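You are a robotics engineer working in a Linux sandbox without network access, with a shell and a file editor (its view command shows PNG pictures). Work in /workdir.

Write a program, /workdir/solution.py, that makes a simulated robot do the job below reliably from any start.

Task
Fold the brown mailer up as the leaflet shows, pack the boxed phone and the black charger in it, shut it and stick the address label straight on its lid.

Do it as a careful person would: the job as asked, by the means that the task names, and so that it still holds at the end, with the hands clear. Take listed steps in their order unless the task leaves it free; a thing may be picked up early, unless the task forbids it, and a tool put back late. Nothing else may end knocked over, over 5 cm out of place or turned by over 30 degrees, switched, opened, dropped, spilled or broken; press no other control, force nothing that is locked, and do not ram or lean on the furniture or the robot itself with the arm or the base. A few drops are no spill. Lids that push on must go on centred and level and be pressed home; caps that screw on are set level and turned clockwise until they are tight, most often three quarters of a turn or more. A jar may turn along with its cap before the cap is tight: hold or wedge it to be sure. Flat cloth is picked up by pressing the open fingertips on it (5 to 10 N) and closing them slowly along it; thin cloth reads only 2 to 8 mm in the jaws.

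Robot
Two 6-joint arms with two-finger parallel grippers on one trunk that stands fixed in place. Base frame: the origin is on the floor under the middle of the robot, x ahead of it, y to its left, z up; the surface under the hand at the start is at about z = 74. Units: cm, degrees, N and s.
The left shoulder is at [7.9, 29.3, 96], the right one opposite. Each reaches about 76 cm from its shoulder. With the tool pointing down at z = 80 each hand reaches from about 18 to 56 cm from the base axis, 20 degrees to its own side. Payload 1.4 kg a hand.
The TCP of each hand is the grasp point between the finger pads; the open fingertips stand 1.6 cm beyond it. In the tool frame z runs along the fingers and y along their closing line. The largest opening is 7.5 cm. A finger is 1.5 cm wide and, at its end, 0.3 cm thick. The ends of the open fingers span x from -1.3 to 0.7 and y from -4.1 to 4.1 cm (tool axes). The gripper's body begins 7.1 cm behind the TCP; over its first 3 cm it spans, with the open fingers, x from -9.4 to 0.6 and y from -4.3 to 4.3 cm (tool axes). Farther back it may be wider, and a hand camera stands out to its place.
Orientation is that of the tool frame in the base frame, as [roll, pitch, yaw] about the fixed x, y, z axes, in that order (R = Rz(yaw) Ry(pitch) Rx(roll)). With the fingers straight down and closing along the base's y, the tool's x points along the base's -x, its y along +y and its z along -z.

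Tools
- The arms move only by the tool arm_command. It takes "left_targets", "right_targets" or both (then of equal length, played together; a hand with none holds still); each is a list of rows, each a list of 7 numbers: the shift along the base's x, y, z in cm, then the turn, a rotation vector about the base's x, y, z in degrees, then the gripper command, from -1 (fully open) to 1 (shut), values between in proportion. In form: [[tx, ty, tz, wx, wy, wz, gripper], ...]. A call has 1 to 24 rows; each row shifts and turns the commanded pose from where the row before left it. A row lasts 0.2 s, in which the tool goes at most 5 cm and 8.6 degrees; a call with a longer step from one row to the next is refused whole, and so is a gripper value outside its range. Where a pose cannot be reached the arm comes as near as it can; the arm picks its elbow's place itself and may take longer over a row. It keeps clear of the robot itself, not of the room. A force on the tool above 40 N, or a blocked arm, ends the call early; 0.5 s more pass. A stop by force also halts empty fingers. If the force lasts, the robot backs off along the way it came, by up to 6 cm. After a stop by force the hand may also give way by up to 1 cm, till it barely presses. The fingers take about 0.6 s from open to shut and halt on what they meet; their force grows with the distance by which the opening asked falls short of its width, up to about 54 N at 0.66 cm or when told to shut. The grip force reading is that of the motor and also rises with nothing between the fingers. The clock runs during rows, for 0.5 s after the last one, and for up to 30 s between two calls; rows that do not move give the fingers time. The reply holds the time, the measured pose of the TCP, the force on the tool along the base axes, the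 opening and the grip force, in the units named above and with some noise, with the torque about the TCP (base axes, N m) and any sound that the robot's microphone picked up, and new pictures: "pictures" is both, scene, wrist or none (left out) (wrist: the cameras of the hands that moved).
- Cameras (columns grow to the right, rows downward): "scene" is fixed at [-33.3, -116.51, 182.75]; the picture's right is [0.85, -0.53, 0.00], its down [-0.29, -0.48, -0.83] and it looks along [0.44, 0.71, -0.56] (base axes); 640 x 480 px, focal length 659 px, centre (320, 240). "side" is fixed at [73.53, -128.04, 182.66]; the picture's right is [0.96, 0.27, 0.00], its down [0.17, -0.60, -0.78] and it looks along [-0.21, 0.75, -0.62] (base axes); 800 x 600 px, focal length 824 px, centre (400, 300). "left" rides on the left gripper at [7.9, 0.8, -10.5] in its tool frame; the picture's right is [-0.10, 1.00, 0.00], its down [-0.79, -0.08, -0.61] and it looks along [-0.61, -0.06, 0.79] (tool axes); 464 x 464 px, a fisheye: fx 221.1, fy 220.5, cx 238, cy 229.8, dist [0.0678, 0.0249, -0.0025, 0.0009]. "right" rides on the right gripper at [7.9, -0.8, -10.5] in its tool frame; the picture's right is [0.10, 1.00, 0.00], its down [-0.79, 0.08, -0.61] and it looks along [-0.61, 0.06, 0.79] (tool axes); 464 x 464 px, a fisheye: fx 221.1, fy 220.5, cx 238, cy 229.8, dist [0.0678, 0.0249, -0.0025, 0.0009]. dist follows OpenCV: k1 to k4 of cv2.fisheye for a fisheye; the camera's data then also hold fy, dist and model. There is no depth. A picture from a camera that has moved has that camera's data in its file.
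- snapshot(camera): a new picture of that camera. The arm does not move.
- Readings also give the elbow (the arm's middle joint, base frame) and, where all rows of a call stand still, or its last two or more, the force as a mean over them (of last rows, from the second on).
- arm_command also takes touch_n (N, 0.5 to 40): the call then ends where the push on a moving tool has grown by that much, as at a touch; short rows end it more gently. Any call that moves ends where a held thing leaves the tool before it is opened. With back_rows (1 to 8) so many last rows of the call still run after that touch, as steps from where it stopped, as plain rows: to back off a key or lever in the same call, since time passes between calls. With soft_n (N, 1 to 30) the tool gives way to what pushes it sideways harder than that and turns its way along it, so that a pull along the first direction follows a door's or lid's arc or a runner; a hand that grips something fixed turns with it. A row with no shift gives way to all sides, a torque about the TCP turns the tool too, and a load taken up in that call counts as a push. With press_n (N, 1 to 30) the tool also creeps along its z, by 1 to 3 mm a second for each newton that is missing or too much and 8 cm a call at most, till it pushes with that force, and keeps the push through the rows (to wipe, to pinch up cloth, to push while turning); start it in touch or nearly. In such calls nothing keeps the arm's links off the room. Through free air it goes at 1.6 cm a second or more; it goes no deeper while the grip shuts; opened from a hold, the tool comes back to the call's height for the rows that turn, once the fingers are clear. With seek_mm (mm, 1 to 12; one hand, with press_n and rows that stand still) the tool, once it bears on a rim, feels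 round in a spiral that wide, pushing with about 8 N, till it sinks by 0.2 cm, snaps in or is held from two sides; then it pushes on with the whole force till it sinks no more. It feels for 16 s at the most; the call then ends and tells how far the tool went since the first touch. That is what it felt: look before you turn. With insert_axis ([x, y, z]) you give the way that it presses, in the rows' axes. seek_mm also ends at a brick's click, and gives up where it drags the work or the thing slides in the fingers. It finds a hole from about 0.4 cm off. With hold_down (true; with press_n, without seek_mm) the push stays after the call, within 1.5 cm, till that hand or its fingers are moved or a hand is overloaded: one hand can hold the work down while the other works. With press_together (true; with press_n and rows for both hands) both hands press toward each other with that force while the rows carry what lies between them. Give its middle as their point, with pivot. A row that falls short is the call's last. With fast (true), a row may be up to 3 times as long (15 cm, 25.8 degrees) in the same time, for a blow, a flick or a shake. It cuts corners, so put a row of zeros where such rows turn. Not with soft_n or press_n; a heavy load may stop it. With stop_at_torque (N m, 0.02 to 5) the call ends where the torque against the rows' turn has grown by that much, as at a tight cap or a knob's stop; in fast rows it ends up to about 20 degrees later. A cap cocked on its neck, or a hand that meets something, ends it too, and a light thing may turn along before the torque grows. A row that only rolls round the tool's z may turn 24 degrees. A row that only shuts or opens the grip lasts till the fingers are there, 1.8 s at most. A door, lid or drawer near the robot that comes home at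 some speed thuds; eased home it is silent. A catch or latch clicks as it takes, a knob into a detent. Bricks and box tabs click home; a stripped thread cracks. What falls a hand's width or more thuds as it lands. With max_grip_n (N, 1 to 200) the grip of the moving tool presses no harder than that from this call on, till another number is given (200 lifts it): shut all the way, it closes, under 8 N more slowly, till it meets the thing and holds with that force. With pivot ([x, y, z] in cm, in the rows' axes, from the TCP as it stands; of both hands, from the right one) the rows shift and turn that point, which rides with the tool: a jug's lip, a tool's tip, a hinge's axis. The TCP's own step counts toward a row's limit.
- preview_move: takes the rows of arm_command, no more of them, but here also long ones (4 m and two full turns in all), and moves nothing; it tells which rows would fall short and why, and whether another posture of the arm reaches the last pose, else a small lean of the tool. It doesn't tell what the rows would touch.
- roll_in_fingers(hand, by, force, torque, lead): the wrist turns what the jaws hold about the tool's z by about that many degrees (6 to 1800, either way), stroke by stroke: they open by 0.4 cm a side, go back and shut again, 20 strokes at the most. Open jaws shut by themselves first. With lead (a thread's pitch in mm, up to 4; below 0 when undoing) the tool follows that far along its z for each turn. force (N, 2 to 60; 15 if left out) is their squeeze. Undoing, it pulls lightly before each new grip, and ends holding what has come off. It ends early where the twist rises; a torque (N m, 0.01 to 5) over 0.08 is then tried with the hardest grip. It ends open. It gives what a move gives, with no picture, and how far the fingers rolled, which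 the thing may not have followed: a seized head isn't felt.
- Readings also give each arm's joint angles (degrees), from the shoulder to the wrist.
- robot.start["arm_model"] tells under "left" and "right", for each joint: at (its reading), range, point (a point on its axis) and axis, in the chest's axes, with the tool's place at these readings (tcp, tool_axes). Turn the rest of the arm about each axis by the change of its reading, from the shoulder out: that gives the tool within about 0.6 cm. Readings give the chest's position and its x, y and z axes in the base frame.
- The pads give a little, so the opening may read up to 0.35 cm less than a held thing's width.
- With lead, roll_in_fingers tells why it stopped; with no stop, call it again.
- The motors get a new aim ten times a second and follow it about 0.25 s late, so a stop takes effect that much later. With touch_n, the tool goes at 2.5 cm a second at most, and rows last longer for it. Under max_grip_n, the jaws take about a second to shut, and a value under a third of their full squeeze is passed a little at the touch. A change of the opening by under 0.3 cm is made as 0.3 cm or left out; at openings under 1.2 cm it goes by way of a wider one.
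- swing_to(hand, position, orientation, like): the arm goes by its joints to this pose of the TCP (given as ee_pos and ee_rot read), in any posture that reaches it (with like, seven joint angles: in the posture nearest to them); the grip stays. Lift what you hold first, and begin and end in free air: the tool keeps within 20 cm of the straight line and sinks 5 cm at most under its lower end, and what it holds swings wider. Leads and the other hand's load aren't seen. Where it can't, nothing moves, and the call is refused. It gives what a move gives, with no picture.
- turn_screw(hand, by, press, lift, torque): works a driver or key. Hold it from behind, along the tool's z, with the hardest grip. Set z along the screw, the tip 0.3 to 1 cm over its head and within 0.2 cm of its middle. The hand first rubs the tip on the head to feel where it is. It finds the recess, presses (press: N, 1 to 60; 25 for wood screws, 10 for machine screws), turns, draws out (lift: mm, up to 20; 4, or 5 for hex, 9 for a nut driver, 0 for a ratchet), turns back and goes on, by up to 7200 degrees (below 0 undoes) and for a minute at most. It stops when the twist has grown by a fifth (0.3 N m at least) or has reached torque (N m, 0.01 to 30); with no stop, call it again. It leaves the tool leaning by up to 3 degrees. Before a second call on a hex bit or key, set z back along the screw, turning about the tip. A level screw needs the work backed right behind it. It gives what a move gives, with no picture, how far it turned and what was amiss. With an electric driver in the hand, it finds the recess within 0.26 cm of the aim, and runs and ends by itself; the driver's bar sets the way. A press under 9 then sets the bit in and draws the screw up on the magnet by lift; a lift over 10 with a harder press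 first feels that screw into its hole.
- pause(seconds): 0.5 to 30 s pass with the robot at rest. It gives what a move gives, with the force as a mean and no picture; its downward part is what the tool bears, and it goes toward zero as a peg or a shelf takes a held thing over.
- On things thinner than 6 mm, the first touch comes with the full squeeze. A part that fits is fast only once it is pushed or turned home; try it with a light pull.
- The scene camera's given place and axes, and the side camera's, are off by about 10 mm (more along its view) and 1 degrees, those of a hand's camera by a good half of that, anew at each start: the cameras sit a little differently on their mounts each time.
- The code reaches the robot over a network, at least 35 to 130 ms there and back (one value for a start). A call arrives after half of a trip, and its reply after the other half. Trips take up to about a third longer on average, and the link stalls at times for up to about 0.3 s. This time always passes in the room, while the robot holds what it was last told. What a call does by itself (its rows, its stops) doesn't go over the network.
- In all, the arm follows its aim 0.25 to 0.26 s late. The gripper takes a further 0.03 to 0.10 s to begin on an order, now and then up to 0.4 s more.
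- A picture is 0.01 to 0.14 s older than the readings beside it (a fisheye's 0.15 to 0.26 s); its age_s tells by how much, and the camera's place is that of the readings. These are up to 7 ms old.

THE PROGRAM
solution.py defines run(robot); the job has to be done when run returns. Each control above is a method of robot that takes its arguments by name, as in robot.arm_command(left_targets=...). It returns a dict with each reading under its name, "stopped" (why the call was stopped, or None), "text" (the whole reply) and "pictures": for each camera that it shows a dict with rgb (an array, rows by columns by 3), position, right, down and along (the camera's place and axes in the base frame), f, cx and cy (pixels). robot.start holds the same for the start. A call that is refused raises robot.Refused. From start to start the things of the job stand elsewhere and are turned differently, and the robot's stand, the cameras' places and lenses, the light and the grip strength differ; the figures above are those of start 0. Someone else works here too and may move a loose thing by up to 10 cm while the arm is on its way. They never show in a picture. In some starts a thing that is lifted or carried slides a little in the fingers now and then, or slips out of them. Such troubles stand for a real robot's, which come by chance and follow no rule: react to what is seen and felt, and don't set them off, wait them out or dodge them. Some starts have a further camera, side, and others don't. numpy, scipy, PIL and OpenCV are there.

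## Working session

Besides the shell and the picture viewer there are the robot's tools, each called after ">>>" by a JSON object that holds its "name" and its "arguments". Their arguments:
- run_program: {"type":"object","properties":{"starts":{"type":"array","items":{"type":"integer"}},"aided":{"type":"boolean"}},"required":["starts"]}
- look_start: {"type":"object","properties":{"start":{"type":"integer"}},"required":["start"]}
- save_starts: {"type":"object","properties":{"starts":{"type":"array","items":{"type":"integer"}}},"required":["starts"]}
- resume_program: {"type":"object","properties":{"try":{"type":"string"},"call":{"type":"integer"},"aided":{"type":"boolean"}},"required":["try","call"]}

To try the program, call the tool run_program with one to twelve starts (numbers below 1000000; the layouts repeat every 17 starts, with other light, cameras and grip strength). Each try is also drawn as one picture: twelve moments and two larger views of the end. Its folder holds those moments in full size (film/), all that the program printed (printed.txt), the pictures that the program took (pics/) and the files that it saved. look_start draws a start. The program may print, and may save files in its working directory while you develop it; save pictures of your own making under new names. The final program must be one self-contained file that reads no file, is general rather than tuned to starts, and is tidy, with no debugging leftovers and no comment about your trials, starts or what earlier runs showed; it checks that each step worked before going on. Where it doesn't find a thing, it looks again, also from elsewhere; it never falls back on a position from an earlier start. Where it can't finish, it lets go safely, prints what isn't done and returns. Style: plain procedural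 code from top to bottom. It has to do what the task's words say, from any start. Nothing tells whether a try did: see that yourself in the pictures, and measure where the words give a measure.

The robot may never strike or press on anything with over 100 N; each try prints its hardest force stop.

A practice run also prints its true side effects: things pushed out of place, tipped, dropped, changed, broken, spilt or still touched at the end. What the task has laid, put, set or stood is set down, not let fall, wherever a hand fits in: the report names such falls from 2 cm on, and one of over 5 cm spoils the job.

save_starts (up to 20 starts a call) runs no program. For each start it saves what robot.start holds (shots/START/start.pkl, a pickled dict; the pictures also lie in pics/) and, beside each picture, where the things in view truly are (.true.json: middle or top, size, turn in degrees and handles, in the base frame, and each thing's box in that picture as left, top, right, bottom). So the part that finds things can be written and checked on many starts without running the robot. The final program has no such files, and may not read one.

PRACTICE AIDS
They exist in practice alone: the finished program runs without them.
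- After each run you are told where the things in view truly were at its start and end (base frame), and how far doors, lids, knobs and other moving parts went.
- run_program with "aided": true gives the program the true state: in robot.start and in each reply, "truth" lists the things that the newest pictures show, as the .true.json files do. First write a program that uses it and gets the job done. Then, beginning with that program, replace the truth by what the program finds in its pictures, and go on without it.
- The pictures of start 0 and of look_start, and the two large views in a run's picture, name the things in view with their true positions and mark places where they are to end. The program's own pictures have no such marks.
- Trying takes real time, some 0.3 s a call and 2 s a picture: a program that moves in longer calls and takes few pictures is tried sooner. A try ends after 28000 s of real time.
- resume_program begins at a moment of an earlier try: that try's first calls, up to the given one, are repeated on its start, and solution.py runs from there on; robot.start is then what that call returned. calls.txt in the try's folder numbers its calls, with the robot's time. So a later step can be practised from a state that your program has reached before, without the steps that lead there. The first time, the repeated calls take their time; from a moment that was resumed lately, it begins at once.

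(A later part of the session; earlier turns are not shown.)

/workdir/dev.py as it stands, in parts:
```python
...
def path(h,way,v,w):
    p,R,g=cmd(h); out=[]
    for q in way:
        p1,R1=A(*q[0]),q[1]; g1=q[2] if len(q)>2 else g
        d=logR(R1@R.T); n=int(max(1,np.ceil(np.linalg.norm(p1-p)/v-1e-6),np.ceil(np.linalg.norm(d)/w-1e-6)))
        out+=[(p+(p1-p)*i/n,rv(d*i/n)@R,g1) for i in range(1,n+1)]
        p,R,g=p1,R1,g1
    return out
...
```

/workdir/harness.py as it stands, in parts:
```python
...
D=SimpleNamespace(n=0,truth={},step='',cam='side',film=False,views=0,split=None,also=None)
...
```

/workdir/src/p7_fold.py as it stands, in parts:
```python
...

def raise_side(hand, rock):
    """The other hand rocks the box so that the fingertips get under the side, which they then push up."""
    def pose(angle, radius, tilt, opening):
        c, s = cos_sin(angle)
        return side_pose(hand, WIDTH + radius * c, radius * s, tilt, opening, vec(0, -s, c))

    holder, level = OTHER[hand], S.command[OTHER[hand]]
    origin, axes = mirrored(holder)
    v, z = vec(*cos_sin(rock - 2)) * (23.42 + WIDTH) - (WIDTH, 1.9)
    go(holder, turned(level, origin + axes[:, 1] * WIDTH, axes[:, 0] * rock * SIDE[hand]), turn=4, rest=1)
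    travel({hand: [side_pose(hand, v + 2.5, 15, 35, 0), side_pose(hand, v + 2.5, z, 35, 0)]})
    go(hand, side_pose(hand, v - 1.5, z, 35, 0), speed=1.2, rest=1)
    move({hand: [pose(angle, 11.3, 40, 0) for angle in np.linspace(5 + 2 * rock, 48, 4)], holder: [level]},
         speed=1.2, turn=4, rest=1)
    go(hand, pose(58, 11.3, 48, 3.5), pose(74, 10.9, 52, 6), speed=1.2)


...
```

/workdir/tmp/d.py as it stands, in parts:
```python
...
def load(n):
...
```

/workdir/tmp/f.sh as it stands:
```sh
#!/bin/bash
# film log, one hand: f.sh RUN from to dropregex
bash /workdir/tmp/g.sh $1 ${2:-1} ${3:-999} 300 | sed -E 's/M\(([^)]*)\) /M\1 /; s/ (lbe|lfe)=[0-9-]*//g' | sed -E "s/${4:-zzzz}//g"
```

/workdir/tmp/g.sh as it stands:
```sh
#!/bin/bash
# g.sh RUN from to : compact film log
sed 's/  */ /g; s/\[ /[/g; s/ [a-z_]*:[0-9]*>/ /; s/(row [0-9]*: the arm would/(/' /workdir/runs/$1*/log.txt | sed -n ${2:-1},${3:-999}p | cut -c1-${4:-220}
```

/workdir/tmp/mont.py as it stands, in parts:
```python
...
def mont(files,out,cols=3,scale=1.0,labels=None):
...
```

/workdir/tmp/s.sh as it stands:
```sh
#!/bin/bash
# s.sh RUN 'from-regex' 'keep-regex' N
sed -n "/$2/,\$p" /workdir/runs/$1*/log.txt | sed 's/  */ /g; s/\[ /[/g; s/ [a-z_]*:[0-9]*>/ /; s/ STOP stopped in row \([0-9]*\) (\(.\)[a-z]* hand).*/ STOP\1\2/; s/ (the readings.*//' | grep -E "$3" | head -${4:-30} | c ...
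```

View /workdir/tmp/b.png

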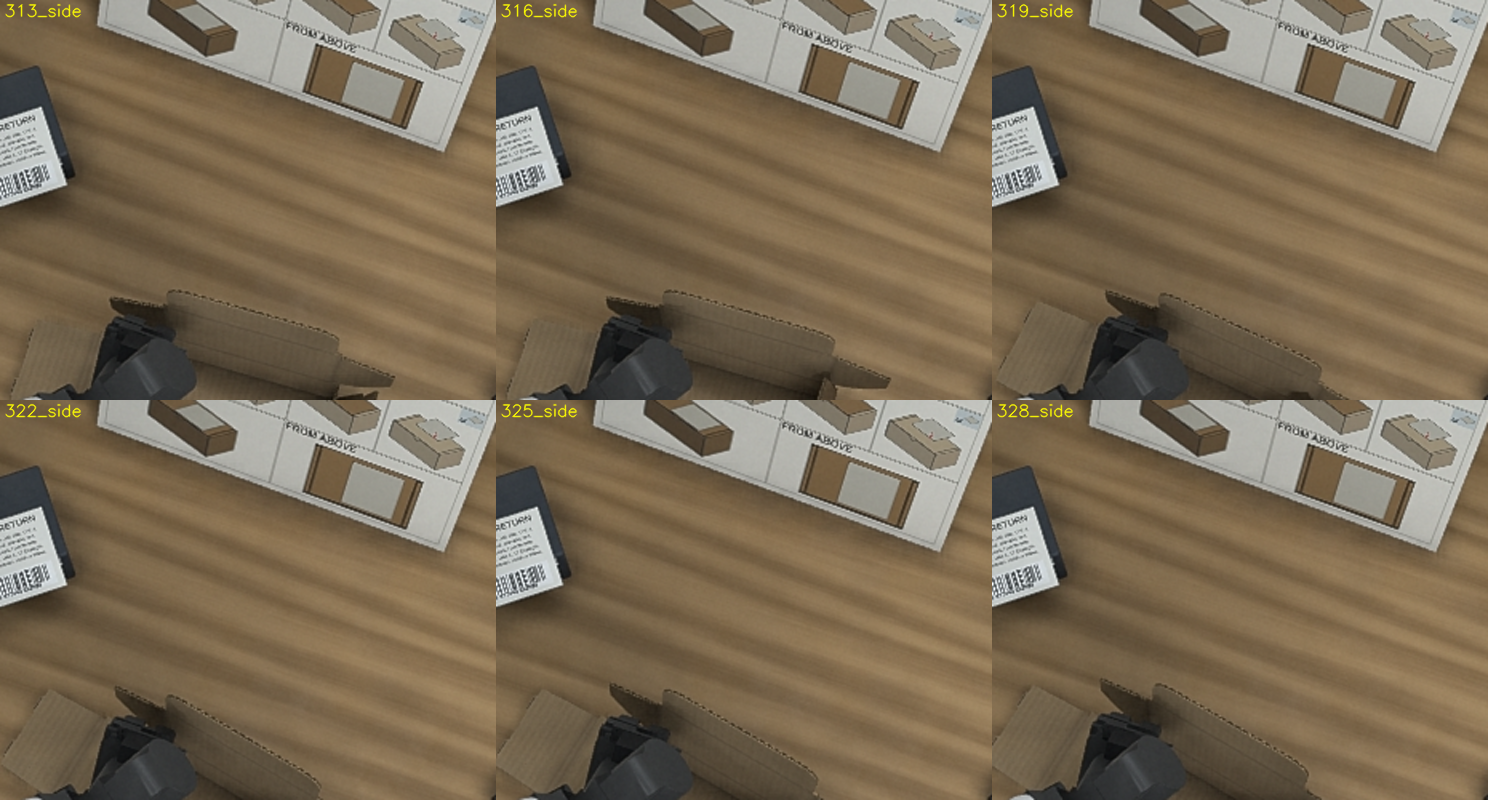

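View /workdir/tmp/a.png

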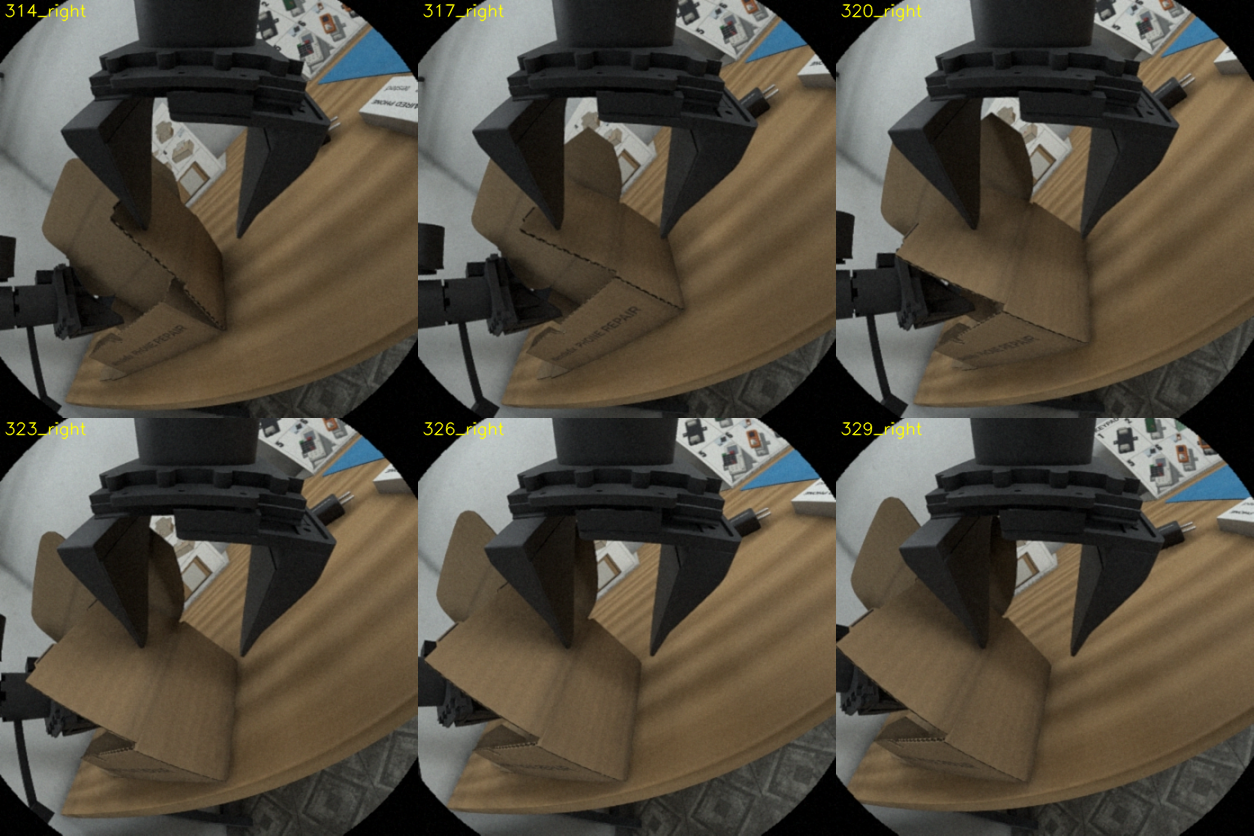

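```bash
cd /workdir && bash tmp/s.sh 112_start105 '^== 9' 'LOOK|==|raise_side|hold_back|turn_back|take_back|square|roll_side:(280|283)' 36 210; echo; for r in 102 103 104 107 108 109 111 112 118; do bash tmp/s.sh 112_start$r '^== 10' 'raise_side:(259|261|262)' 3 100 | sed 's/raise_side//; s/ w[0-9.]* g[0-9]*//g' | tr '\n' ' '; echo; done
```

```text
== 9 fold the right front ear @236
 LOOK 34.7,0.5,-2 z0.0 m0.71 2s tip=18 fw=81 lbe=92 lfe=80 rbe=90 rfe=87 | T M(34.0,0.3,-3,t19) bw=18 fw=80 lbe=92 lfe=80 rbe=90 rfe=88
== 10 roll the right side in @254
#255 take_back_ear:49 R[8.7 9.8 10.5] w4.42 g0 F[-3 -2 0] 
#256 take_back_ear:50 R[8.5 9.5 3.5] w4.42 g0 F[-3 0 1] 
#257 take_back_ear:51 R[8.6 9.5 3.4] w0.21 g52 F[-1 -1 0] 
#258 turn_back_wall:85 R[5.2 9.5 4.6] w0.21 g52 F[-1 0 6] 
#259 take_back_ear:49 L[5.4 9.4 11.7] w4.48 g0 F[-4 4 0] 
#260 take_back_ear:50 L[5.4 9.4 4.6] w4.48 g0 F[-3 2 1] 
#261 take_back_ear:51 L[5.6 9.4 4.6] w0.22 g52 F[0 0 1] 
#262 hold_back_wall_up:215 L[5.3 9.6 4.6] w0.21 g52 F[-2 2 2] R[4.8 9.6 4.6] w0.21 g52 F[-4 0 6] 
#266 turn_back_wall:85 L[2.7 9.4 3.8] w0.21 g52 F[-2 0 8] 
 LOOK 37.6,-0.2,-0 z-0.0 m0.69 1s bk=86 fw=80 lbe=91 lfe=79 rbe=90 rfe=88 | T M(36.7,-0.3,-1,t0) bw=86 fw=80 lbe=90 lfe=80 rbe=90 rfe=88
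#270 square_front_wall:228 R[-9.1 4.8 5.5] w0.00 g39 F[-1 -1 0] 
#271 square_front_wall:229 R[-4.4 5.4 5.3] w0.00 g39 F[-4 -2 0] 
#272 square_front_wall:230 R[-8.6 5.5 10.4] w0.00 g39 F[0 0 -2] 
#273 raise_side:259 L[2.3 10.5 2.6] w0.21 g52 F[-1 0 2] 
#274 raise_side:260 R[-1.6 26.2 2.2] w0.00 g39 F[0 0 1] 
#275 raise_side:261 R[-1.6 21.8 1.9] w0.00 g39 F[1 -1 -1] 
#276 raise_side:262 L[2.2 10. 2.6] w0.21 g52 F[-1 1 0] R[-1.6 17. 8.4] w0.00 g40 F[0 0 -1] 
#277 raise_side:264 R[-1.2 14.6 8.4] w6.01 g0 F[0 -1 1] 
#278 roll_side:280 R[-2.6 8.2 4.1] w6.15 g0 F[0 0 -1] 
#279 roll_side:283 R[-1.2 8.6 2.5] w3.86 g0 F[-2 -2 1] 
 LOOK 36.3,0.3,-0 z0.0 m0.48 18s bk=90 fw=80 lbe=92 lfe=86 rbe=92 rfe=85 | T M(35.5,0.0,-1,t0) bw=49 fw=92 lbe=90 lfe=80 rbe=90 rfe=90
#316 square_front_wall:228 R[-9. 4.9 5.9] w0.00 g0 F[0 -1 1] 
#317 square_front_wall:229 R[-4.5 5. 5.3] w0.00 g0 F[-4 -1 1] 
#318 square_front_wall:230 R[-8.7 5.2 10.4] w0.00 g0 F[0 -1 -1] 
#319 raise_side:259 L[3.7 10. 2.6] w0.21 g52 F[1 -1 1] 
#320 raise_side:260 R[-1.4 25.8 2.3] w0.00 g0 F[0 0 1] 
#321 raise_side:261 R[-1.7 21.6 2. ] w0.00 g0 F[1 -1 -1] 
#322 raise_side:262 L[3.5 9.6 2.6] w0.21 g52 F[-1 2 0] R[-1.9 17.1 8.3] w0.00 g0 F[-1 -1 -2] 
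#323 raise_side:264 R[-1.5 14.5 8.3] w6.01 g0 F[1 -1 2] 
#324 roll_side:280 R[-2.8 8.2 4.2] w6.10 g0 F[0 0 0] 
#325 roll_side:283 R[-1.4 8.6 2.4] w3.91 g0 F[-2 -2 1] 
 LOOK 36.2,0.7,-1 z-0.0 m0.51 17s bk=90 fw=80 lbe=93 lfe=86 rbe=96 rfe=86 | T M(35.5,0.5,-1,t0) bw=49 fw=86 lbe=91 lfe=80 rbe=90 rfe=91
#338 square_front_wall:228 R[-9.3 4.3 6. ] w0.00 g40 F[1 0 1] 

#264 :259 L[2.2 10. 3.4] F[0 1 4]  #266 :261 R[-1.7 22.6 1.4] F[1 -5 -2]  #267 :262 L[1.9 10.1 3.5] F[1 4 3] R[-1.8 17.1 7.9] F[0 -2 -2]  
#266 :259 L[2.1 10.1 3.7] F[1 -1 3]  #268 :261 R[-1.6 22.6 1.6] F[1 -3 0]  #269 :262 L[1.9 10.1 3.7] F[-1 2 4] R[-2.1 17.3 7.9] F[-2 -2 -2]  
#266 :259 L[2.4 10.3 3.5] F[0 0 5]  #268 :261 R[-1.2 22.8 1.5] F[0 -4 0]  #269 :262 L[2.5 10.4 3.5] F[0 4 4] R[-1.5 17.4 8.1] F[1 -3 -1]  
#254 :259 L[2.5 10.2 3.5] F[-1 0 7]  #256 :261 R[-1.5 22.5 1.6] F[1 -3 0]  #257 :262 L[2.6 10.3 3.4] F[-1 3 3] R[-1.9 17.5 8. ] F[-1 -1 -1]  
#240 :259 L[2.7 10.2 3.6] F[-1 0 5]  #242 :261 R[-1.4 22.5 1.5] F[1 -5 -1]  #243 :262 L[2.8 10.2 3.6] F[0 4 3] R[-1.7 17.3 8. ] F[0 -2 -2]  
#248 :259 L[2.2 10.1 3.5] F[0 0 6]  #250 :261 R[-1.6 22.7 1.5] F[-1 -3 0]  #251 :262 L[2.1 10.3 3.5] F[0 3 3] R[-1.9 17.5 7.9] F[0 -1 -2]  
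#219 :259 L[2.4 9.9 3.6] F[-2 0 6]  #221 :261 R[-1.6 22.5 1.6] F[0 -4 -2]  #222 :262 L[2.4 10. 3.6] F[0 4 3] R[-1.8 17.4 8. ] F[0 0 -1]  
#219 :259 L[2. 10.4 3.8] F[-1 -1 6]  #221 :261 R[-1.6 22.3 1.5] F[1 -3 0]  #222 :262 L[2. 10. 3.8] F[-1 2 4] R[-2. 17.3 8. ] F[1 -2 -2]  
#248 :259 L[3.1 10.4 3.5] F[-1 0 6]  #250 :261 R[-1.7 22.5 1.5] F[1 -3 1]  #251 :262 L[3.2 10.2 3.6] F[-1 3 4] R[-2. 17.3 8. ] F[-1 -1 -2]  
```

```bash
cd /workdir && for r in 104 111; do echo "-- $r"; bash tmp/s.sh 112_start$r '^== 11' '.' 200 230 | sed 's/ l[bf]e=[0-9]*//g; s/ r[bf]e=[0-9]*//g' | sed -n '15,42p'; done
```

```text
-- 104
#301 roll_side:288 L[-1.5 9.5 1.9] w1.28 g0 F[0 0 -1] 
#302 roll_side:289 L[-1.5 9.5 1.9] w0.88 g31 F[1 -1 1] 
#303 roll_side:292 L[-1.6 9.6 1.8] w0.88 g31 F[-1 2 8] 
#304 roll_side:292 L[-1.7 9.6 1.7] w0.88 g32 F[1 -1 16] 
#305 roll_side:286 L[-2.1 10. 0.7] w2.77 g0 F[1 0 -1] STOP2l
Trouble trying to roll the left side in: stopped in row 2 (left hand): the force on the tool passed its limit at 40 N
#306 let_go:52 L[-2.1 10. 0.7] w2.77 g0 F[0 0 0] 
#307 let_go:54 L[-2.1 10.4 0.8] w3.98 g0 F[0 2 1] 
#308 let_go:55 L[-4.8 10.3 8.4] w3.98 g0 F[1 -1 -2] 
#309 rise:43 L[-5.1 10.6 13.2] w3.98 g0 F[0 0 -2] 
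#310 look:65 L[-3. 17.3 18.1] w0.00 g46 F[0 0 -1] 
 LOOK 39.4,-5.7,0 z0.0 m0.57 1s bk=88 fw=90 ll=99 lr=80 lw=89 rl=98 rr=82 rw=90 | T M(39.0,-5.8,0,t0) bw=89 fw=88 liw=99 low=90 lwt=80 riw=105 row=90 rwt=76
#312 let_go:52 R[-1.3 9.6 3.9] w0.86 g59 F[0 0 0] 
#313 let_go:54 R[-1.3 9.7 3.9] w3.96 g0 F[-1 -1 0] 
#314 let_go:55 R[-4. 9.6 11.9] w3.96 g0 F[0 0 -2] 
 done cpu 1s M(39.0,-5.8,0,t0) bw=89 fw=88 liw=99 low=90 lwt=80 riw=104 row=90 rwt=76
== 12 pack the phone @315
#316 park:77 L[-2.8 36.6 20.5] w0.00 g46 F[1 -1 1] 
#317 spot:82 R[8.1 24.6 20.1] w0.00 g45 F[-4 0 -2] 
 LOOK find phone 0.9 [53.2 -30.1] 0 | T [52.6, -30.0, 74.8] 0.0 0
#319 pick:126 R[13.1 24.4 11.4] w7.51 g0 F[-1 -1 0] 
 LOOK find phone 0.89 [53.3 -30.1] 0 | T [52.6, -30.0, 74.8] 0.0 0
#321 pick:135 R[14. 24.5 4.9] w7.51 g0 F[-1 0 -1] 
#322 pick:136 R[13.9 24.5 0.7] w7.51 g0 F[1 0 0] 
#323 pick:137 R[13.9 24.5 0.6] w5.74 g58 F[-1 0 1] 
#324 pick:139 R[12.7 24.5 1.3] w5.74 g59 F[-1 0 -3] 
#325 carry:147 R[13. 24.5 4.3] w5.74 g59 F[-1 1 -3] 
#326 carry:149 R[-1.2 22.1 5.7] w5.74 g59 F[3 0 -2] 
-- 111
#268 roll_side:288 L[-1.8 9.9 1.1] w1.32 g0 F[2 0 -1] 
#269 roll_side:289 L[-1.8 10.1 1.1] w0.29 g10 F[2 0 -1] 
#270 roll_side:292 L[-1.9 10.1 1. ] w0.29 g9 F[1 0 3] 
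#271 roll_side:292 L[-2.1 10.1 0.5] w0.29 g10 F[2 -1 8] 
#272 roll_side:286 L[-1.9 9.5 0.8] w2.79 g0 F[2 0 1] 
#273 roll_side:286 L[-1.8 9.9 0.8] w0.22 g58 F[2 0 0] 
#274 roll_side:288 L[-1.8 9.9 1. ] w1.32 g0 F[1 -1 -2] 
#275 roll_side:289 L[-1.9 9.9 1.1] w0.26 g14 F[1 0 0] 
#276 roll_side:292 L[-2. 9.9 0.9] w0.26 g14 F[0 1 3] 
#277 roll_side:292 L[-2.2 10. 0.7] w0.26 g15 F[0 1 19] 
#278 roll_side:286 L[-2.4 10.6 0.5] w2.75 g0 F[2 1 6] 
#279 roll_side:286 L[-1.7 9.7 0.8] w0.22 g58 F[2 0 0] 
#280 roll_side:288 L[-1.7 9.7 1.1] w1.32 g0 F[2 0 -2] 
#281 roll_side:289 L[-1.7 9.7 1.1] w0.29 g10 F[0 0 0] 
#282 roll_side:292 L[-1.8 9.8 1. ] w0.29 g9 F[1 0 6] 
#283 roll_side:292 L[-1.8 9.7 0.9] w0.29 g9 F[0 0 8] 
#284 roll_side:286 L[-2. 10.1 0.6] w2.27 g0 F[1 -1 1] STOP2l
Trouble trying to roll the left side in: stopped in row 2 (left hand): the force on the tool passed its limit at 40 N
#285 let_go:52 L[-2. 10.2 0.6] w2.77 g0 F[0 0 1] 
#286 let_go:54 L[-2. 10.4 0.6] w3.96 g0 F[1 1 2] 
#287 let_go:55 L[-5. 9.9 8.3] w3.96 g0 F[1 0 -1] 
#288 rise:43 L[-5.3 10. 13.4] w3.96 g0 F[0 1 -2] 
#289 look:65 L[-4.5 16.7 18.8] w0.00 g44 F[-2 0 -1] 
 LOOK 38.1,1.4,-3 z-0.0 m0.66 1s bk=84 fw=92 rl=98 rr=82 rw=90 | T M(38.7,1.7,-3,t0) bw=85 fw=91 riw=120 row=90 rwt=59
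#291 hold_wall:241 R[-1.3 9.7 4.1] w0.79 g58 F[-2 -2 7] 
#292 raise_side:259 R[-0.9 10.6 4. ] w0.79 g58 F[-2 -2 9] 
#293 raise_side:260 L[-1.2 24.3 8.8] w0.00 g44 F[0 0 2] 
#294 raise_side:261 L[-1.3 22.2 7.7] w0.00 g44 F[1 7 0] 
```

```bash
cd /workdir && bash tmp/s.sh 112_start104 '^== 12' '.' 200 230 | sed 's/ l[bf]e=[0-9]*//g; s/ r[bf]e=[0-9]*//g' | sed -n '13,30p'; echo; bash tmp/s.sh 112_start111 '^== 11' '.' 14 150; echo;  bash tmp/s.sh 112_start107 '^== 11' 'raise_side|hold_wall' 14 150;  bash tmp/s.sh 112_start104 '^== 11' 'raise_side|hold_wall' 14 150
```

```text
#327 pack:19 R[-0.9 0. 10.3] w5.74 g59 F[-4 -3 -1] click, click 
#328 pack:22 R[0.1 -1.9 6.9] w5.74 g59 F[-7 -8 27] 
#329 pack:24 R[0.4 -0.2 1.6] w6.44 g0 F[0 0 2] 
#330 pack:25 R[-1.8 0.1 10.9] w6.44 g0 F[0 0 -2] 
#331 rise:43 L[-3. 36.5 20.5] w0.00 g46 F[0 0 -1] R[-2. 0.2 12.8] w6.44 g0 F[-3 -2 -1] 
#332 look:65 L[-2.9 16.9 19.7] w0.00 g45 F[-2 2 0] R[-3. 17. 18.4] w0.00 g46 F[2 1 1] 
#335 look:65 L[-5.6 19.7 22.2] w0.00 g46 F[1 -2 0] R[-6. 20. 21.7] w0.00 g45 F[1 1 2] 
#338 look:65 L[-0.1 18.9 21.4] w0.00 g45 F[-3 0 -2] R[-0.5 19.2 21. ] w0.00 g45 F[-4 0 -1] 
Trouble trying to pack the phone: the mailer was not found
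#341 park:77 L[-3.1 36.5 20. ] w0.00 g45 F[2 0 1] 
#342 spot:82 R[-5. 22.1 19.9] w0.00 g46 F[2 1 1] 
 LOOK find phone 0.91 [39.7 -4. ] 79 | T [39.4, -3.6, 74.8] 78.0 0
#344 pick:126 R[0.2 -1. 11.5] w7.45 g0 F[-2 -2 0] 
 LOOK find phone 0.89 [39.9 -3.3] 79 | T [39.4, -3.6, 74.8] 78.0 0
#346 pick:135 R[0.9 -2.4 4.9] w7.45 g0 F[-2 -1 1] 
#347 pick:136 R[0.9 -2.6 1. ] w7.45 g0 F[-1 -1 1] 
#348 pick:137 R[0.8 -2.6 0.8] w5.74 g59 F[0 0 3] 
#349 pick:139 R[-0.3 -1.7 1.8] w5.74 g59 F[0 -1 -2] 

== 11 roll the left side in @254
#255 hold_wall:238 R[-1.6 9.1 10.9] w4.00 g0 F[0 0 1] 
#256 hold_wall:239 R[-1.3 9.2 3.8] w4.00 g0 F[-1 0 2] 
#257 hold_wall:240 R[-1.4 9.2 3.8] w0.88 g58 F[-1 -1 2] 
#258 hold_wall:241 R[-1.4 9.2 3.8] w0.88 g58 F[0 -1 7] 
#259 raise_side:259 R[-1.3 10.3 3.7] w0.88 g58 F[-2 -2 6] 
#260 raise_side:260 L[-1.1 24.2 11.1] w0.00 g43 F[0 0 -1] STOP8l
#261 raise_side:260 L[-1.2 24.1 8.9] w0.00 g44 F[0 1 1] 
#262 raise_side:261 L[-1.5 20.6 7.9] w0.00 g44 F[4 2 -1] 
#263 raise_side:262 L[-1.7 17.3 8.1] w0.00 g44 F[2 0 0] R[-0.9 8.1 4.2] w0.79 g58 F[-1 1 5] 
#264 raise_side:264 L[-1.6 14.7 8.1] w6.01 g0 F[0 1 0] 
#265 roll_side:280 L[-2.8 8.3 3.7] w6.14 g0 F[0 0 -2] 
#266 roll_side:283 L[-1.6 8.8 2.1] w3.92 g0 F[-1 2 1] 
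#267 roll_side:286 L[-1.4 10.2 1.1] w0.22 g59 F[2 1 0] 

#276 hold_wall:238 R[-1.4 9.4 10.9] w4.00 g0 F[1 0 1] 
#277 hold_wall:239 R[-1.4 9.4 3.9] w4.00 g0 F[0 0 1] 
#278 hold_wall:240 R[-1.4 9.4 3.9] w0.88 g51 F[0 -1 2] 
#279 hold_wall:241 R[-1.4 9.5 3.9] w0.88 g51 F[-1 -1 7] 
#280 raise_side:259 R[-1.2 10.5 3.7] w0.88 g51 F[-1 -2 12] 
#281 raise_side:260 L[-1. 24.4 8.6] w0.00 g38 F[0 -1 1] 
#282 raise_side:261 L[-0.8 21.6 8.1] w0.00 g38 F[1 6 1] 
#283 raise_side:262 L[-0.6 17.6 8.6] w0.00 g38 F[2 1 0] R[-1.2 8.9 3.9] w0.88 g51 F[-2 -1 6] 
#284 raise_side:264 L[-1.1 14.9 8.3] w5.95 g0 F[2 2 0] 
#288 hold_wall:238 R[-1.4 9.4 10.8] w4.03 g0 F[1 0 1] 
#289 hold_wall:239 R[-1.3 9.4 3.9] w4.03 g0 F[0 0 1] 
#290 hold_wall:240 R[-1.4 9.5 3.7] w0.86 g59 F[-1 -1 1] 
#291 hold_wall:241 R[-1.4 9.5 3.7] w0.86 g59 F[-2 -1 5] 
#292 raise_side:259 R[-1.4 10.7 3.6] w0.86 g59 F[0 0 8] 
#293 raise_side:260 L[-1.2 24.3 12.3] w0.00 g44 F[-1 0 -1] STOP7l
#294 raise_side:260 L[-1.4 24.3 8.7] w0.00 g44 F[1 1 1] 
#295 raise_side:261 L[-1.4 20.6 8.4] w0.00 g44 F[0 2 2] 
#296 raise_side:262 L[-1.5 17.5 8.1] w0.00 g44 F[0 2 -2] R[-1. 8.6 3.9] w0.86 g59 F[-2 -1 4] 
#297 raise_side:264 L[-1.4 14.7 8.1] w5.98 g0 F[0 2 3] 
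```

```bash
cd /workdir && for r in 102 103 104 106 118; do echo "-- $r"; bash tmp/s.sh 112_start$r '^== 7' '.' 60 200 | sed '/^== 8/,$d' | grep -B3 -A1 'STOP\|SHORT' | head -7; bash tmp/s.sh 112_start$r '^== 7' '.' 200 200 | sed '/^== 8/,$d' | grep LOOK | sed 's/LOOK.*| T/LOOK/'; done; bash tmp/s.sh 112_start109 '^== 7' '.' 28 100
```

```text
-- 102
#162 push_front_wall:119 L[0. 3.5 5.2] w6.70 g2 F[-8 1 2] 
#163 push_front_wall:119 L[1.1 3.5 4.4] w6.41 g1 F[-7 1 2] 
#164 push_front_wall:119 L[1.4 3.5 3.8] w6.43 g2 F[-6 2 8] 
#165 push_front_wall:119 L[0.5 3.3 4. ] w6.12 g1 F[0 1 2] STOP1r
Trouble trying to fold the front wall: stopped in row 1 (right hand): the force on the tool passed its limit at 40 N
 LOOK M(39.3,1.0,-7,t12) bw=18 fw=71 lbe=90 rbe=90
 LOOK M(39.2,1.0,-7,t12) bw=18 fw=92 lbe=90 lfe=-38 rbe=90 rfe=-38
-- 103
#162 push_front_wall:119 L[-0.1 3.8 5.4] w6.70 g2 F[-7 3 1] 
#163 push_front_wall:119 L[0.9 3.8 4.7] w6.41 g1 F[-6 1 3] 
#164 push_front_wall:119 L[1.4 3.8 4. ] w6.41 g2 F[-7 2 6] 
#165 push_front_wall:119 L[0.5 3.7 3.9] w6.12 g0 F[0 0 3] STOP1r
Trouble trying to fold the front wall: stopped in row 1 (right hand): the force on the tool passed its limit at 40 N
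 LOOK M(42.5,-1.1,-10,t19) bw=18 fw=70 lbe=92 rbe=90
 LOOK M(40.6,-1.3,-3,t19) bw=19 fw=70 lbe=92 rbe=90
 LOOK M(40.7,-1.2,-3,t19) bw=19 fw=93 lbe=92 lfe=-38 rbe=90 rfe=-38
-- 104
#175 push_front_wall:119 L[-0. 3.7 5.3] w6.68 g2 F[-6 3 2] 
#176 push_front_wall:119 L[1. 3.6 4.6] w6.41 g1 F[-6 2 2] 
#177 push_front_wall:119 L[1.4 3.7 4. ] w6.41 g1 F[-5 3 6] 
#178 push_front_wall:119 L[0.8 3.5 4.2] w6.10 g1 F[1 0 4] STOP1r
Trouble trying to fold the front wall: stopped in row 1 (right hand): the force on the tool passed its limit at 40 N
 LOOK M(34.8,-4.9,-8,t13) bw=18 fw=70 lbe=92 rbe=90
 LOOK M(34.7,-4.9,-8,t14) bw=18 fw=93 lbe=92 lfe=-38 rbe=90 rfe=-38
-- 106
#219 push_front_wall:119 L[-0.1 3.9 5.4] w6.70 g2 F[-7 2 1] 
#220 push_front_wall:119 L[1.1 3.8 4.5] w6.44 g2 F[-5 3 2] 
#221 push_front_wall:119 L[1.4 3.8 3.9] w6.41 g1 F[-6 4 7] 
#222 push_front_wall:119 L[0.6 3.6 4.1] w6.16 g0 F[0 -2 2] STOP1r
Trouble trying to fold the front wall: stopped in row 1 (right hand): the force on the tool passed its limit at 40 N
 LOOK M(35.2,-6.6,-10,t19) bw=19 fw=71 lbe=90 rbe=90
 LOOK M(33.7,-7.3,-1,t19) bw=19 fw=71 lbe=90 rbe=90
 LOOK M(33.7,-7.2,-1,t20) bw=19 fw=94 lbe=90 lfe=-40 rbe=90 rfe=-40
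-- 118
#152 push_front_wall:119 L[1. 3.7 4.8] w6.38 g2 F[-6 0 2] 
#153 push_front_wall:119 L[1.5 3.7 4.2] w6.38 g2 F[-6 2 4] 
#154 push_front_wall:119 L[1.8 3.8 3.9] w6.40 g1 F[-8 2 10] 
#155 push_front_wall:119 L[0.8 3.6 4. ] w6.09 g1 F[0 0 3] STOP1r
Trouble trying to fold the front wall: stopped in row 1 (right hand): the force on the tool passed its limit at 40 N
 LOOK M(39.6,2.0,-5,t18) bw=18 fw=73 lbe=92 rbe=91
== 7 fold the front wall @165
#166 press:63 R[2.9 0.3 3.6] w0.00 g38 F[1 0 2] 
#167 press:64 R[2.5 0.8 -0.1] w0.00 g39 F[0 -1 14] 
#168 fold_front_wall:159 L[-8.7 3.5 2.7] w7.49 g0 F[-1 0 1] 
#169 push_front_wall:119 L[-6.4 3.3 3.9] w7.49 g0 F[0 0 -2] 
#170 push_front_wall:119 L[-5.5 3.4 4.8] w7.49 g0 F[-2 0 -2] 
#171 push_front_wall:119 L[-4.7 3.5 5.4] w7.22 g1 F[-2 -1 -2] 
#172 push_front_wall:119 L[-4.1 3.5 5.7] w7.22 g1 F[-5 1 -1] 
#173 push_front_wall:119 L[-3.3 3.6 5.9] w7.22 g2 F[-6 1 -1] 
#174 push_front_wall:119 L[-2.6 3.6 5.9] w6.88 g2 F[-6 1 -1] 
#175 push_front_wall:119 L[-1.3 3.7 6. ] w6.88 g2 F[-6 1 0] 
#176 push_front_wall:119 L[-0.2 3.7 5.5] w6.61 g1 F[-7 2 1] 
#177 push_front_wall:119 L[0.9 3.6 4.8] w6.61 g1 F[-6 1 2] 
#178 push_front_wall:119 L[1.3 3.6 4.1] w6.35 g1 F[-5 1 6] 
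#179 push_front_wall:119 L[1.6 3.7 3.7] w6.35 g2 F[-6 2 10] 
#180 push_front_wall:119 L[1.8 3.7 3.4] w6.35 g2 F[-7 3 12] 
#181 push_front_wall:119 L[1.8 3.7 3.1] w6.08 g2 F[-6 2 13] 
#182 push_front_wall:119 L[2. 3.7 2.9] w6.08 g3 F[-6 2 15] 
#183 push_front_wall:119 L[2.1 3.7 2.5] w6.08 g2 F[-4 1 14] 
#184 push_front_wall:119 L[2.4 3.7 2.1] w6.08 g2 F[-5 1 15] 
#185 push_front_wall:119 L[2.3 3.7 2. ] w6.04 g2 F[-3 1 15] 
#186 push_front_wall:121 L[2.1 3.5 1.9] w6.04 g0 F[-1 2 20] 
#187 push_front_wall:122 L[-3.5 3.6 5.6] w7.07 g0 F[3 -1 0] 
#188 push_front_wall:123 L[-5.8 5.2 9.1] w7.07 g0 F[2 -1 0] 
#189 rise:43 L[-6.1 5.2 13.6] w7.07 g0 F[1 0 -2] R[2.2 1. 13.1] w0.00 g38 F[1 0 -2] 
#190 look:65 L[-4.7 16.7 18.8] w0.00 g36 F[-1 0 -2] R[-1.8 17.4 18.6] w0.00 g38 F[2 2 -1] 
 LOOK 32.6,4.5,-5 z0.0 m0.67 3s tip=13 fw=95 lbe=92 lfe=-39 rbe=91 rfe=-38 | T M(34.0,5.0,-4,t13) bw
 done cpu 3s M(34.0,5.0,-4,t13) bw=18 fw=93 lbe=92 lfe=-40 rbe=90 rfe=-40
```

```bash
cd /workdir && grep -nE '^#(15[0-9]|16[0-5]) |^== 7' runs/112_start102/log.txt | sed 's/  */ /g' | cut -c1-130; cat > solution.py <<'E'
import sys; sys.path.insert(0,'/workdir')
import harness
from harness import *
def run(robot):
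    D.also='right'
    harness.run(robot, until=7, film=(7,), resume='112_start102')
E
```

```text
130:== 7 fold the front wall @151
131:#152 fold_front_wall:156>press:63 R[2.7 0.8 3.9] w0.00 g41 F[0 0 1] 
132:#153 fold_front_wall:156>press:64 R[2.6 0.9 0.2] w0.00 g41 F[-2 -2 18] 
133:#154 attempt:66>fold_front_wall:159 L[-8.2 3.7 3.2] w7.49 g0 F[0 0 1] 
134:#155 fold_front_wall:160>push_front_wall:119 L[-5.9 3.3 4.4] w7.49 g0 F[ 0 -1 -1] 
135:#156 fold_front_wall:160>push_front_wall:119 L[-5.2 3.3 4.8] w7.49 g0 F[-2 0 -4] 
136:#157 fold_front_wall:160>push_front_wall:119 L[-4.1 3.3 5.6] w7.20 g0 F[-2 1 -1] 
137:#158 fold_front_wall:160>push_front_wall:119 L[-3.4 3.4 5.8] w7.22 g2 F[-4 1 -2] 
138:#159 fold_front_wall:160>push_front_wall:119 L[-2.9 3.4 5.8] w6.94 g1 F[-4 2 -1] 
139:#160 fold_front_wall:160>push_front_wall:119 L[-2. 3.4 5.8] w6.96 g2 F[-3 -1 0] 
140:#161 fold_front_wall:160>push_front_wall:119 L[-1.1 3.5 5.7] w6.70 g2 F[-6 1 0] 
141:#162 fold_front_wall:160>push_front_wall:119 L[0. 3.5 5.2] w6.70 g2 F[-8 1 2] 
142:#163 fold_front_wall:160>push_front_wall:119 L[1.1 3.5 4.4] w6.41 g1 F[-7 1 2] 
143:#164 fold_front_wall:160>push_front_wall:119 L[1.4 3.5 3.8] w6.43 g2 F[-6 2 8] 
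144:#165 fold_front_wall:160>push_front_wall:119 L[0.5 3.3 4. ] w6.12 g1 F[0 1 2] STOP stopped in row 1 (right hand): the force on
```

>>> {"name": "resume_program", "arguments": {"try": "112_start102", "call": 151, "aided": true}}

```text
start 102: the program ran to its end; ended at 249 s after 43 calls; force stops 1, the hardest at 40 N; side effects: parcel is still touched; parcel front is still touched; picture: runs/116_start102/film.png
truly, at the start (base frame, cm): brown mailer middle [36.8, 4.6, 74.1], turned -67.0 degrees; boxed phone middle [41.8, -31.6, 74.8], turned -22.0 degrees; brown mailer inside top [37.1, 4.8, 74.3], turned -67.0 degrees; black charger middle [25.6, -16.5, 75.0], turned -101.0 degrees; address label middle [35.1, 44.9, 81.5], turned -98.0 degrees; brown mailer right front ear middle [33.5, -9.6, 74.1], turned to -0.0 degrees (shut 90.0, open 0.0); brown mailer left outer wall middle [31.7, 16.7, 74.1], turned to -0.0 degrees (shut 90.0, open 0.0); brown mailer right outer wall middle [41.8, -7.5, 74.1], turned to -0.0 degrees (shut 90.0, open 0.0); brown mailer left front ear middle [24.3, 12.3, 74.1], turned to -0.0 degrees (shut 90.0, open 0.0); brown mailer left wall top middle [30.3, 20.0, 74.1], turned to 0.0 degrees (shut 90.0, open 0.0); brown mailer right wall top middle [43.2, -10.8, 74.1], turned to 0.0 degrees (shut 90.0, open 0.0); brown mailer front wall middle [28.8, 1.3, 74.1], turned to 0.0 degrees (shut 90.0, open 0.0); brown mailer right inner wall middle [44.6, -14.0, 74.1], turned to 0.0 degrees (shut 90.0, open 0.0); brown mailer left inner wall middle [29.0, 23.3, 74.1], turned to 0.0 degrees (shut 90.0, open 0.0); brown mailer left back ear middle [40.0, 18.9, 74.1], turned to 0.0 degrees (shut 90.0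, open 0.0); brown mailer back wall middle [44.8, 8.0, 74.1], turned to -0.0 degrees (shut 90.0, open 0.0)
truly, at the end (base frame, cm): brown mailer middle [37.9, 0.7, 74.1], turned -93.0 degrees; boxed phone middle [41.8, -31.6, 74.8], turned -22.0 degrees; brown mailer inside top [38.3, 0.7, 74.3], turned -93.0 degrees; black charger middle [49.1, -24.5, 75.0], turned -178.0 degrees; address label middle [35.1, 44.9, 81.5], turned -98.0 degrees; brown mailer back wall middle [46.4, 0.3, 75.2], turned to 18.7 degrees (shut 90.0, open 0.0); brown mailer front wall middle [34.5, 0.9, 76.6], turned to 129.4 degrees (shut 90.0, open 0.0); brown mailer left front ear middle [35.0, 12.7, 76.6], turned to -0.5 degrees (shut 90.0, open 0.0); brown mailer left back ear middle [45.9, 9.8, 77.4], turned to 90.3 degrees (shut 90.0, open 0.0); brown mailer right back ear middle [45.0, -9.1, 77.4], turned to 90.2 degrees (shut 90.0, open 0.0); brown mailer left outer wall middle [38.5, 13.8, 74.2], turned to 0.1 degrees (shut 90.0, open 0.0); brown mailer right outer wall middle [37.3, -12.4, 74.2], turned to 0.3 degrees (shut 90.0, open 0.0); brown mailer right front ear middle [33.9, -11.0, 76.6], turned to -0.5 degrees (shut 90.0, open 0.0); brown mailer left wall top middle [38.7, 17.4, 74.2], turned to -0.0 degrees (shut 90.0, open 0.0); brown mailer lid middle [54.4, 0.0, 77.9], turned to 0.0 degrees (shut 90.0, open 0.0); brown mailer right wall top middle [37.1, -15.9, 74.2], turned to -0.0 degrees (shut 90.0, open 0.0)
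truly, parts that move: brown mailer right front ear turns from 90 (shut) to 0 (open) degrees: -0 at the start, -4.4 to -0 on the way, -0.5 at the end; brown mailer left outer wall turns from 90 (shut) to 0 (open) degrees: -0 at the start, -0 to 0.1 on the way, 0.1 at the end; brown mailer right outer wall turns from 90 (shut) to 0 (open) degrees: -0 at the start, -0 to 1.2 on the way, 0.3 at the end; brown mailer left front ear turns from 90 (shut) to 0 (open) degrees: -0 at the start, -4.4 to -0 on the way, -0.5 at the end; brown mailer left wall top turns from 90 (shut) to 0 (open) degrees: 0 at the start, 0 to 0 on the way, -0 at the end; brown mailer right wall top turns from 90 (shut) to 0 (open) degrees: 0 at the start, 0 to 0 on the way, -0 at the end; brown mailer front wall turns from 90 (shut) to 0 (open) degrees: 0 at the start, 0 to 137.2 on the way, 129.4 at the end; brown mailer right inner wall turns from 90 (shut) to 0 (open) degrees: 0 at the start, 0 to 0 on the way, 0 at the end
Trouble trying to fold the front wall: stopped in row 1 (right hand): the force on the tool passed its limit at 40 N (the readings are from after the stop); the commanded pose is now the measured one
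TROUBLE fold the front wall strict
end fold the front wall M(37.9,0.7,-3,t0) bw=19 fw=129 lbe=90 rbe=90
```

```bash
cd /workdir && bash tmp/f.sh 116 8 30 | cut -c1-200; ls runs/116*/pics | grep png | tail -8
```

```text
#168 push_front_wall:119 L[-4.2 3.4 5.6] w7.20 g0 F[-2 2 -1] R[2.5 0.9 0.1] w0.00 g41 F[-1 -2 16] M37.8,0.7,-2,t0 bw=19 fw=65 rbe=90
#171 push_front_wall:119 L[-3.4 3.4 5.8] w7.22 g2 F[-4 1 -1] R[2.5 0.9 0.1] w0.00 g41 F[0 -1 16] M37.8,0.7,-2,t0 bw=19 fw=73 rbe=90
#174 push_front_wall:119 L[-3. 3.5 5.8] w6.94 g2 F[-6 2 0] R[2.5 0.9 0.1] w0.00 g41 F[-1 -1 16] M37.8,0.7,-2,t0 bw=19 fw=78 rbe=90
#177 push_front_wall:119 L[-2. 3.5 5.8] w6.96 g2 F[-7 2 0] R[2.5 0.9 0.1] w0.00 g41 F[-1 -2 17] M37.8,0.7,-2,t0 bw=19 fw=88 rbe=90
#180 push_front_wall:119 L[-1.1 3.5 5.7] w6.70 g2 F[-8 2 1] R[2.5 0.8 0.2] w0.00 g41 F[0 -2 17] M37.8,0.7,-2,t0 bw=19 fw=101 rbe=90
#183 push_front_wall:119 L[0. 3.5 5.2] w6.70 g2 F[-7 1 1] R[2.5 0.8 0.2] w0.00 g41 F[-1 -2 18] M37.8,0.7,-2,t0 bw=19 fw=116 rbe=90
#186 push_front_wall:119 L[1. 3.6 4.4] w6.43 g2 F[-6 0 1] R[2.5 0.8 0.2] w0.00 g41 F[-2 -2 17] M37.8,0.7,-3,t0 bw=19 fw=131 rbe=90
#189 push_front_wall:119 L[1.4 3.6 3.9] w6.43 g2 F[-5 1 7] R[2.5 0.8 0.2] w0.00 g41 F[0 -2 18] M37.8,0.7,-3,t0 bw=19 fw=137 rbe=90 rfe=-4
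#192 push_front_wall:119 L[0.6 3.4 4. ] w6.12 g0 F[0 -1 2] R[2.7 0.4 0.7] w0.00 g0 F[2 1 1] STOP stopped in row 1 (right hand): the force on the tool passed its limit at 40 N (the reading M37.9,0.7,-3
Trouble trying to fold the front wall: stopped in row 1 (right hand): the force on the tool passed its limit at 40 N (the readings are from after the stop); the commanded pose is now the measured one
TROUBLE strict run:124|carry_out:75|attempt:66|<lambda>:83|<genexpr>:83
215_side.png
216_right.png
218_side.png
219_right.png
221_side.png
222_right.png
225_side.png
226_right.png
```

```bash
cd /workdir && python - <<'E'
import cv2,glob,sys
sys.path.insert(0,'tmp'); from mont import mont
d=glob.glob('runs/116*')[0]+'/pics/'
ims=[cv2.resize(cv2.imread(d+f+'.png')[200:500,200:500],(600,600)) for f in('221_side','225_side')]+[cv2.resize(cv2.imread(d+f+'.png')[::-1,::-1],(600,600)) for f in('222_right','226_right')]
mont(ims,'tmp/a.png',2,1,['a','b','c','d'])
E
python - <<'E'
import pickle,glob,numpy as np
f=open(glob.glob('/workdir/runs/116*')[0]+'/rows.pkl','rb'); L=[]
try:
    while 1: L.append(pickle.load(f))
except EOFError: pass
for n,k in L[-3:]: print(n,{a:np.round(b,2).tolist() for a,b in k.items()})
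E
```

```text
186 {'left_targets': [[0.21, 0.12, -0.71, 0.34, 1.82, -0.12, -0.72], [0.21, 0.12, -0.71, 0.34, 1.82, -0.12, -0.72]]}
189 {'left_targets': [[-0.0, 0.1, -0.86, 0.32, 2.16, -0.13, -0.67], [-0.0, 0.1, -0.86, 0.32, 2.16, -0.13, -0.67]]}
192 {'left_targets': [[0.46, 0.25, -0.79, 0.64, 0.43, 0.12, -0.66]]}
```

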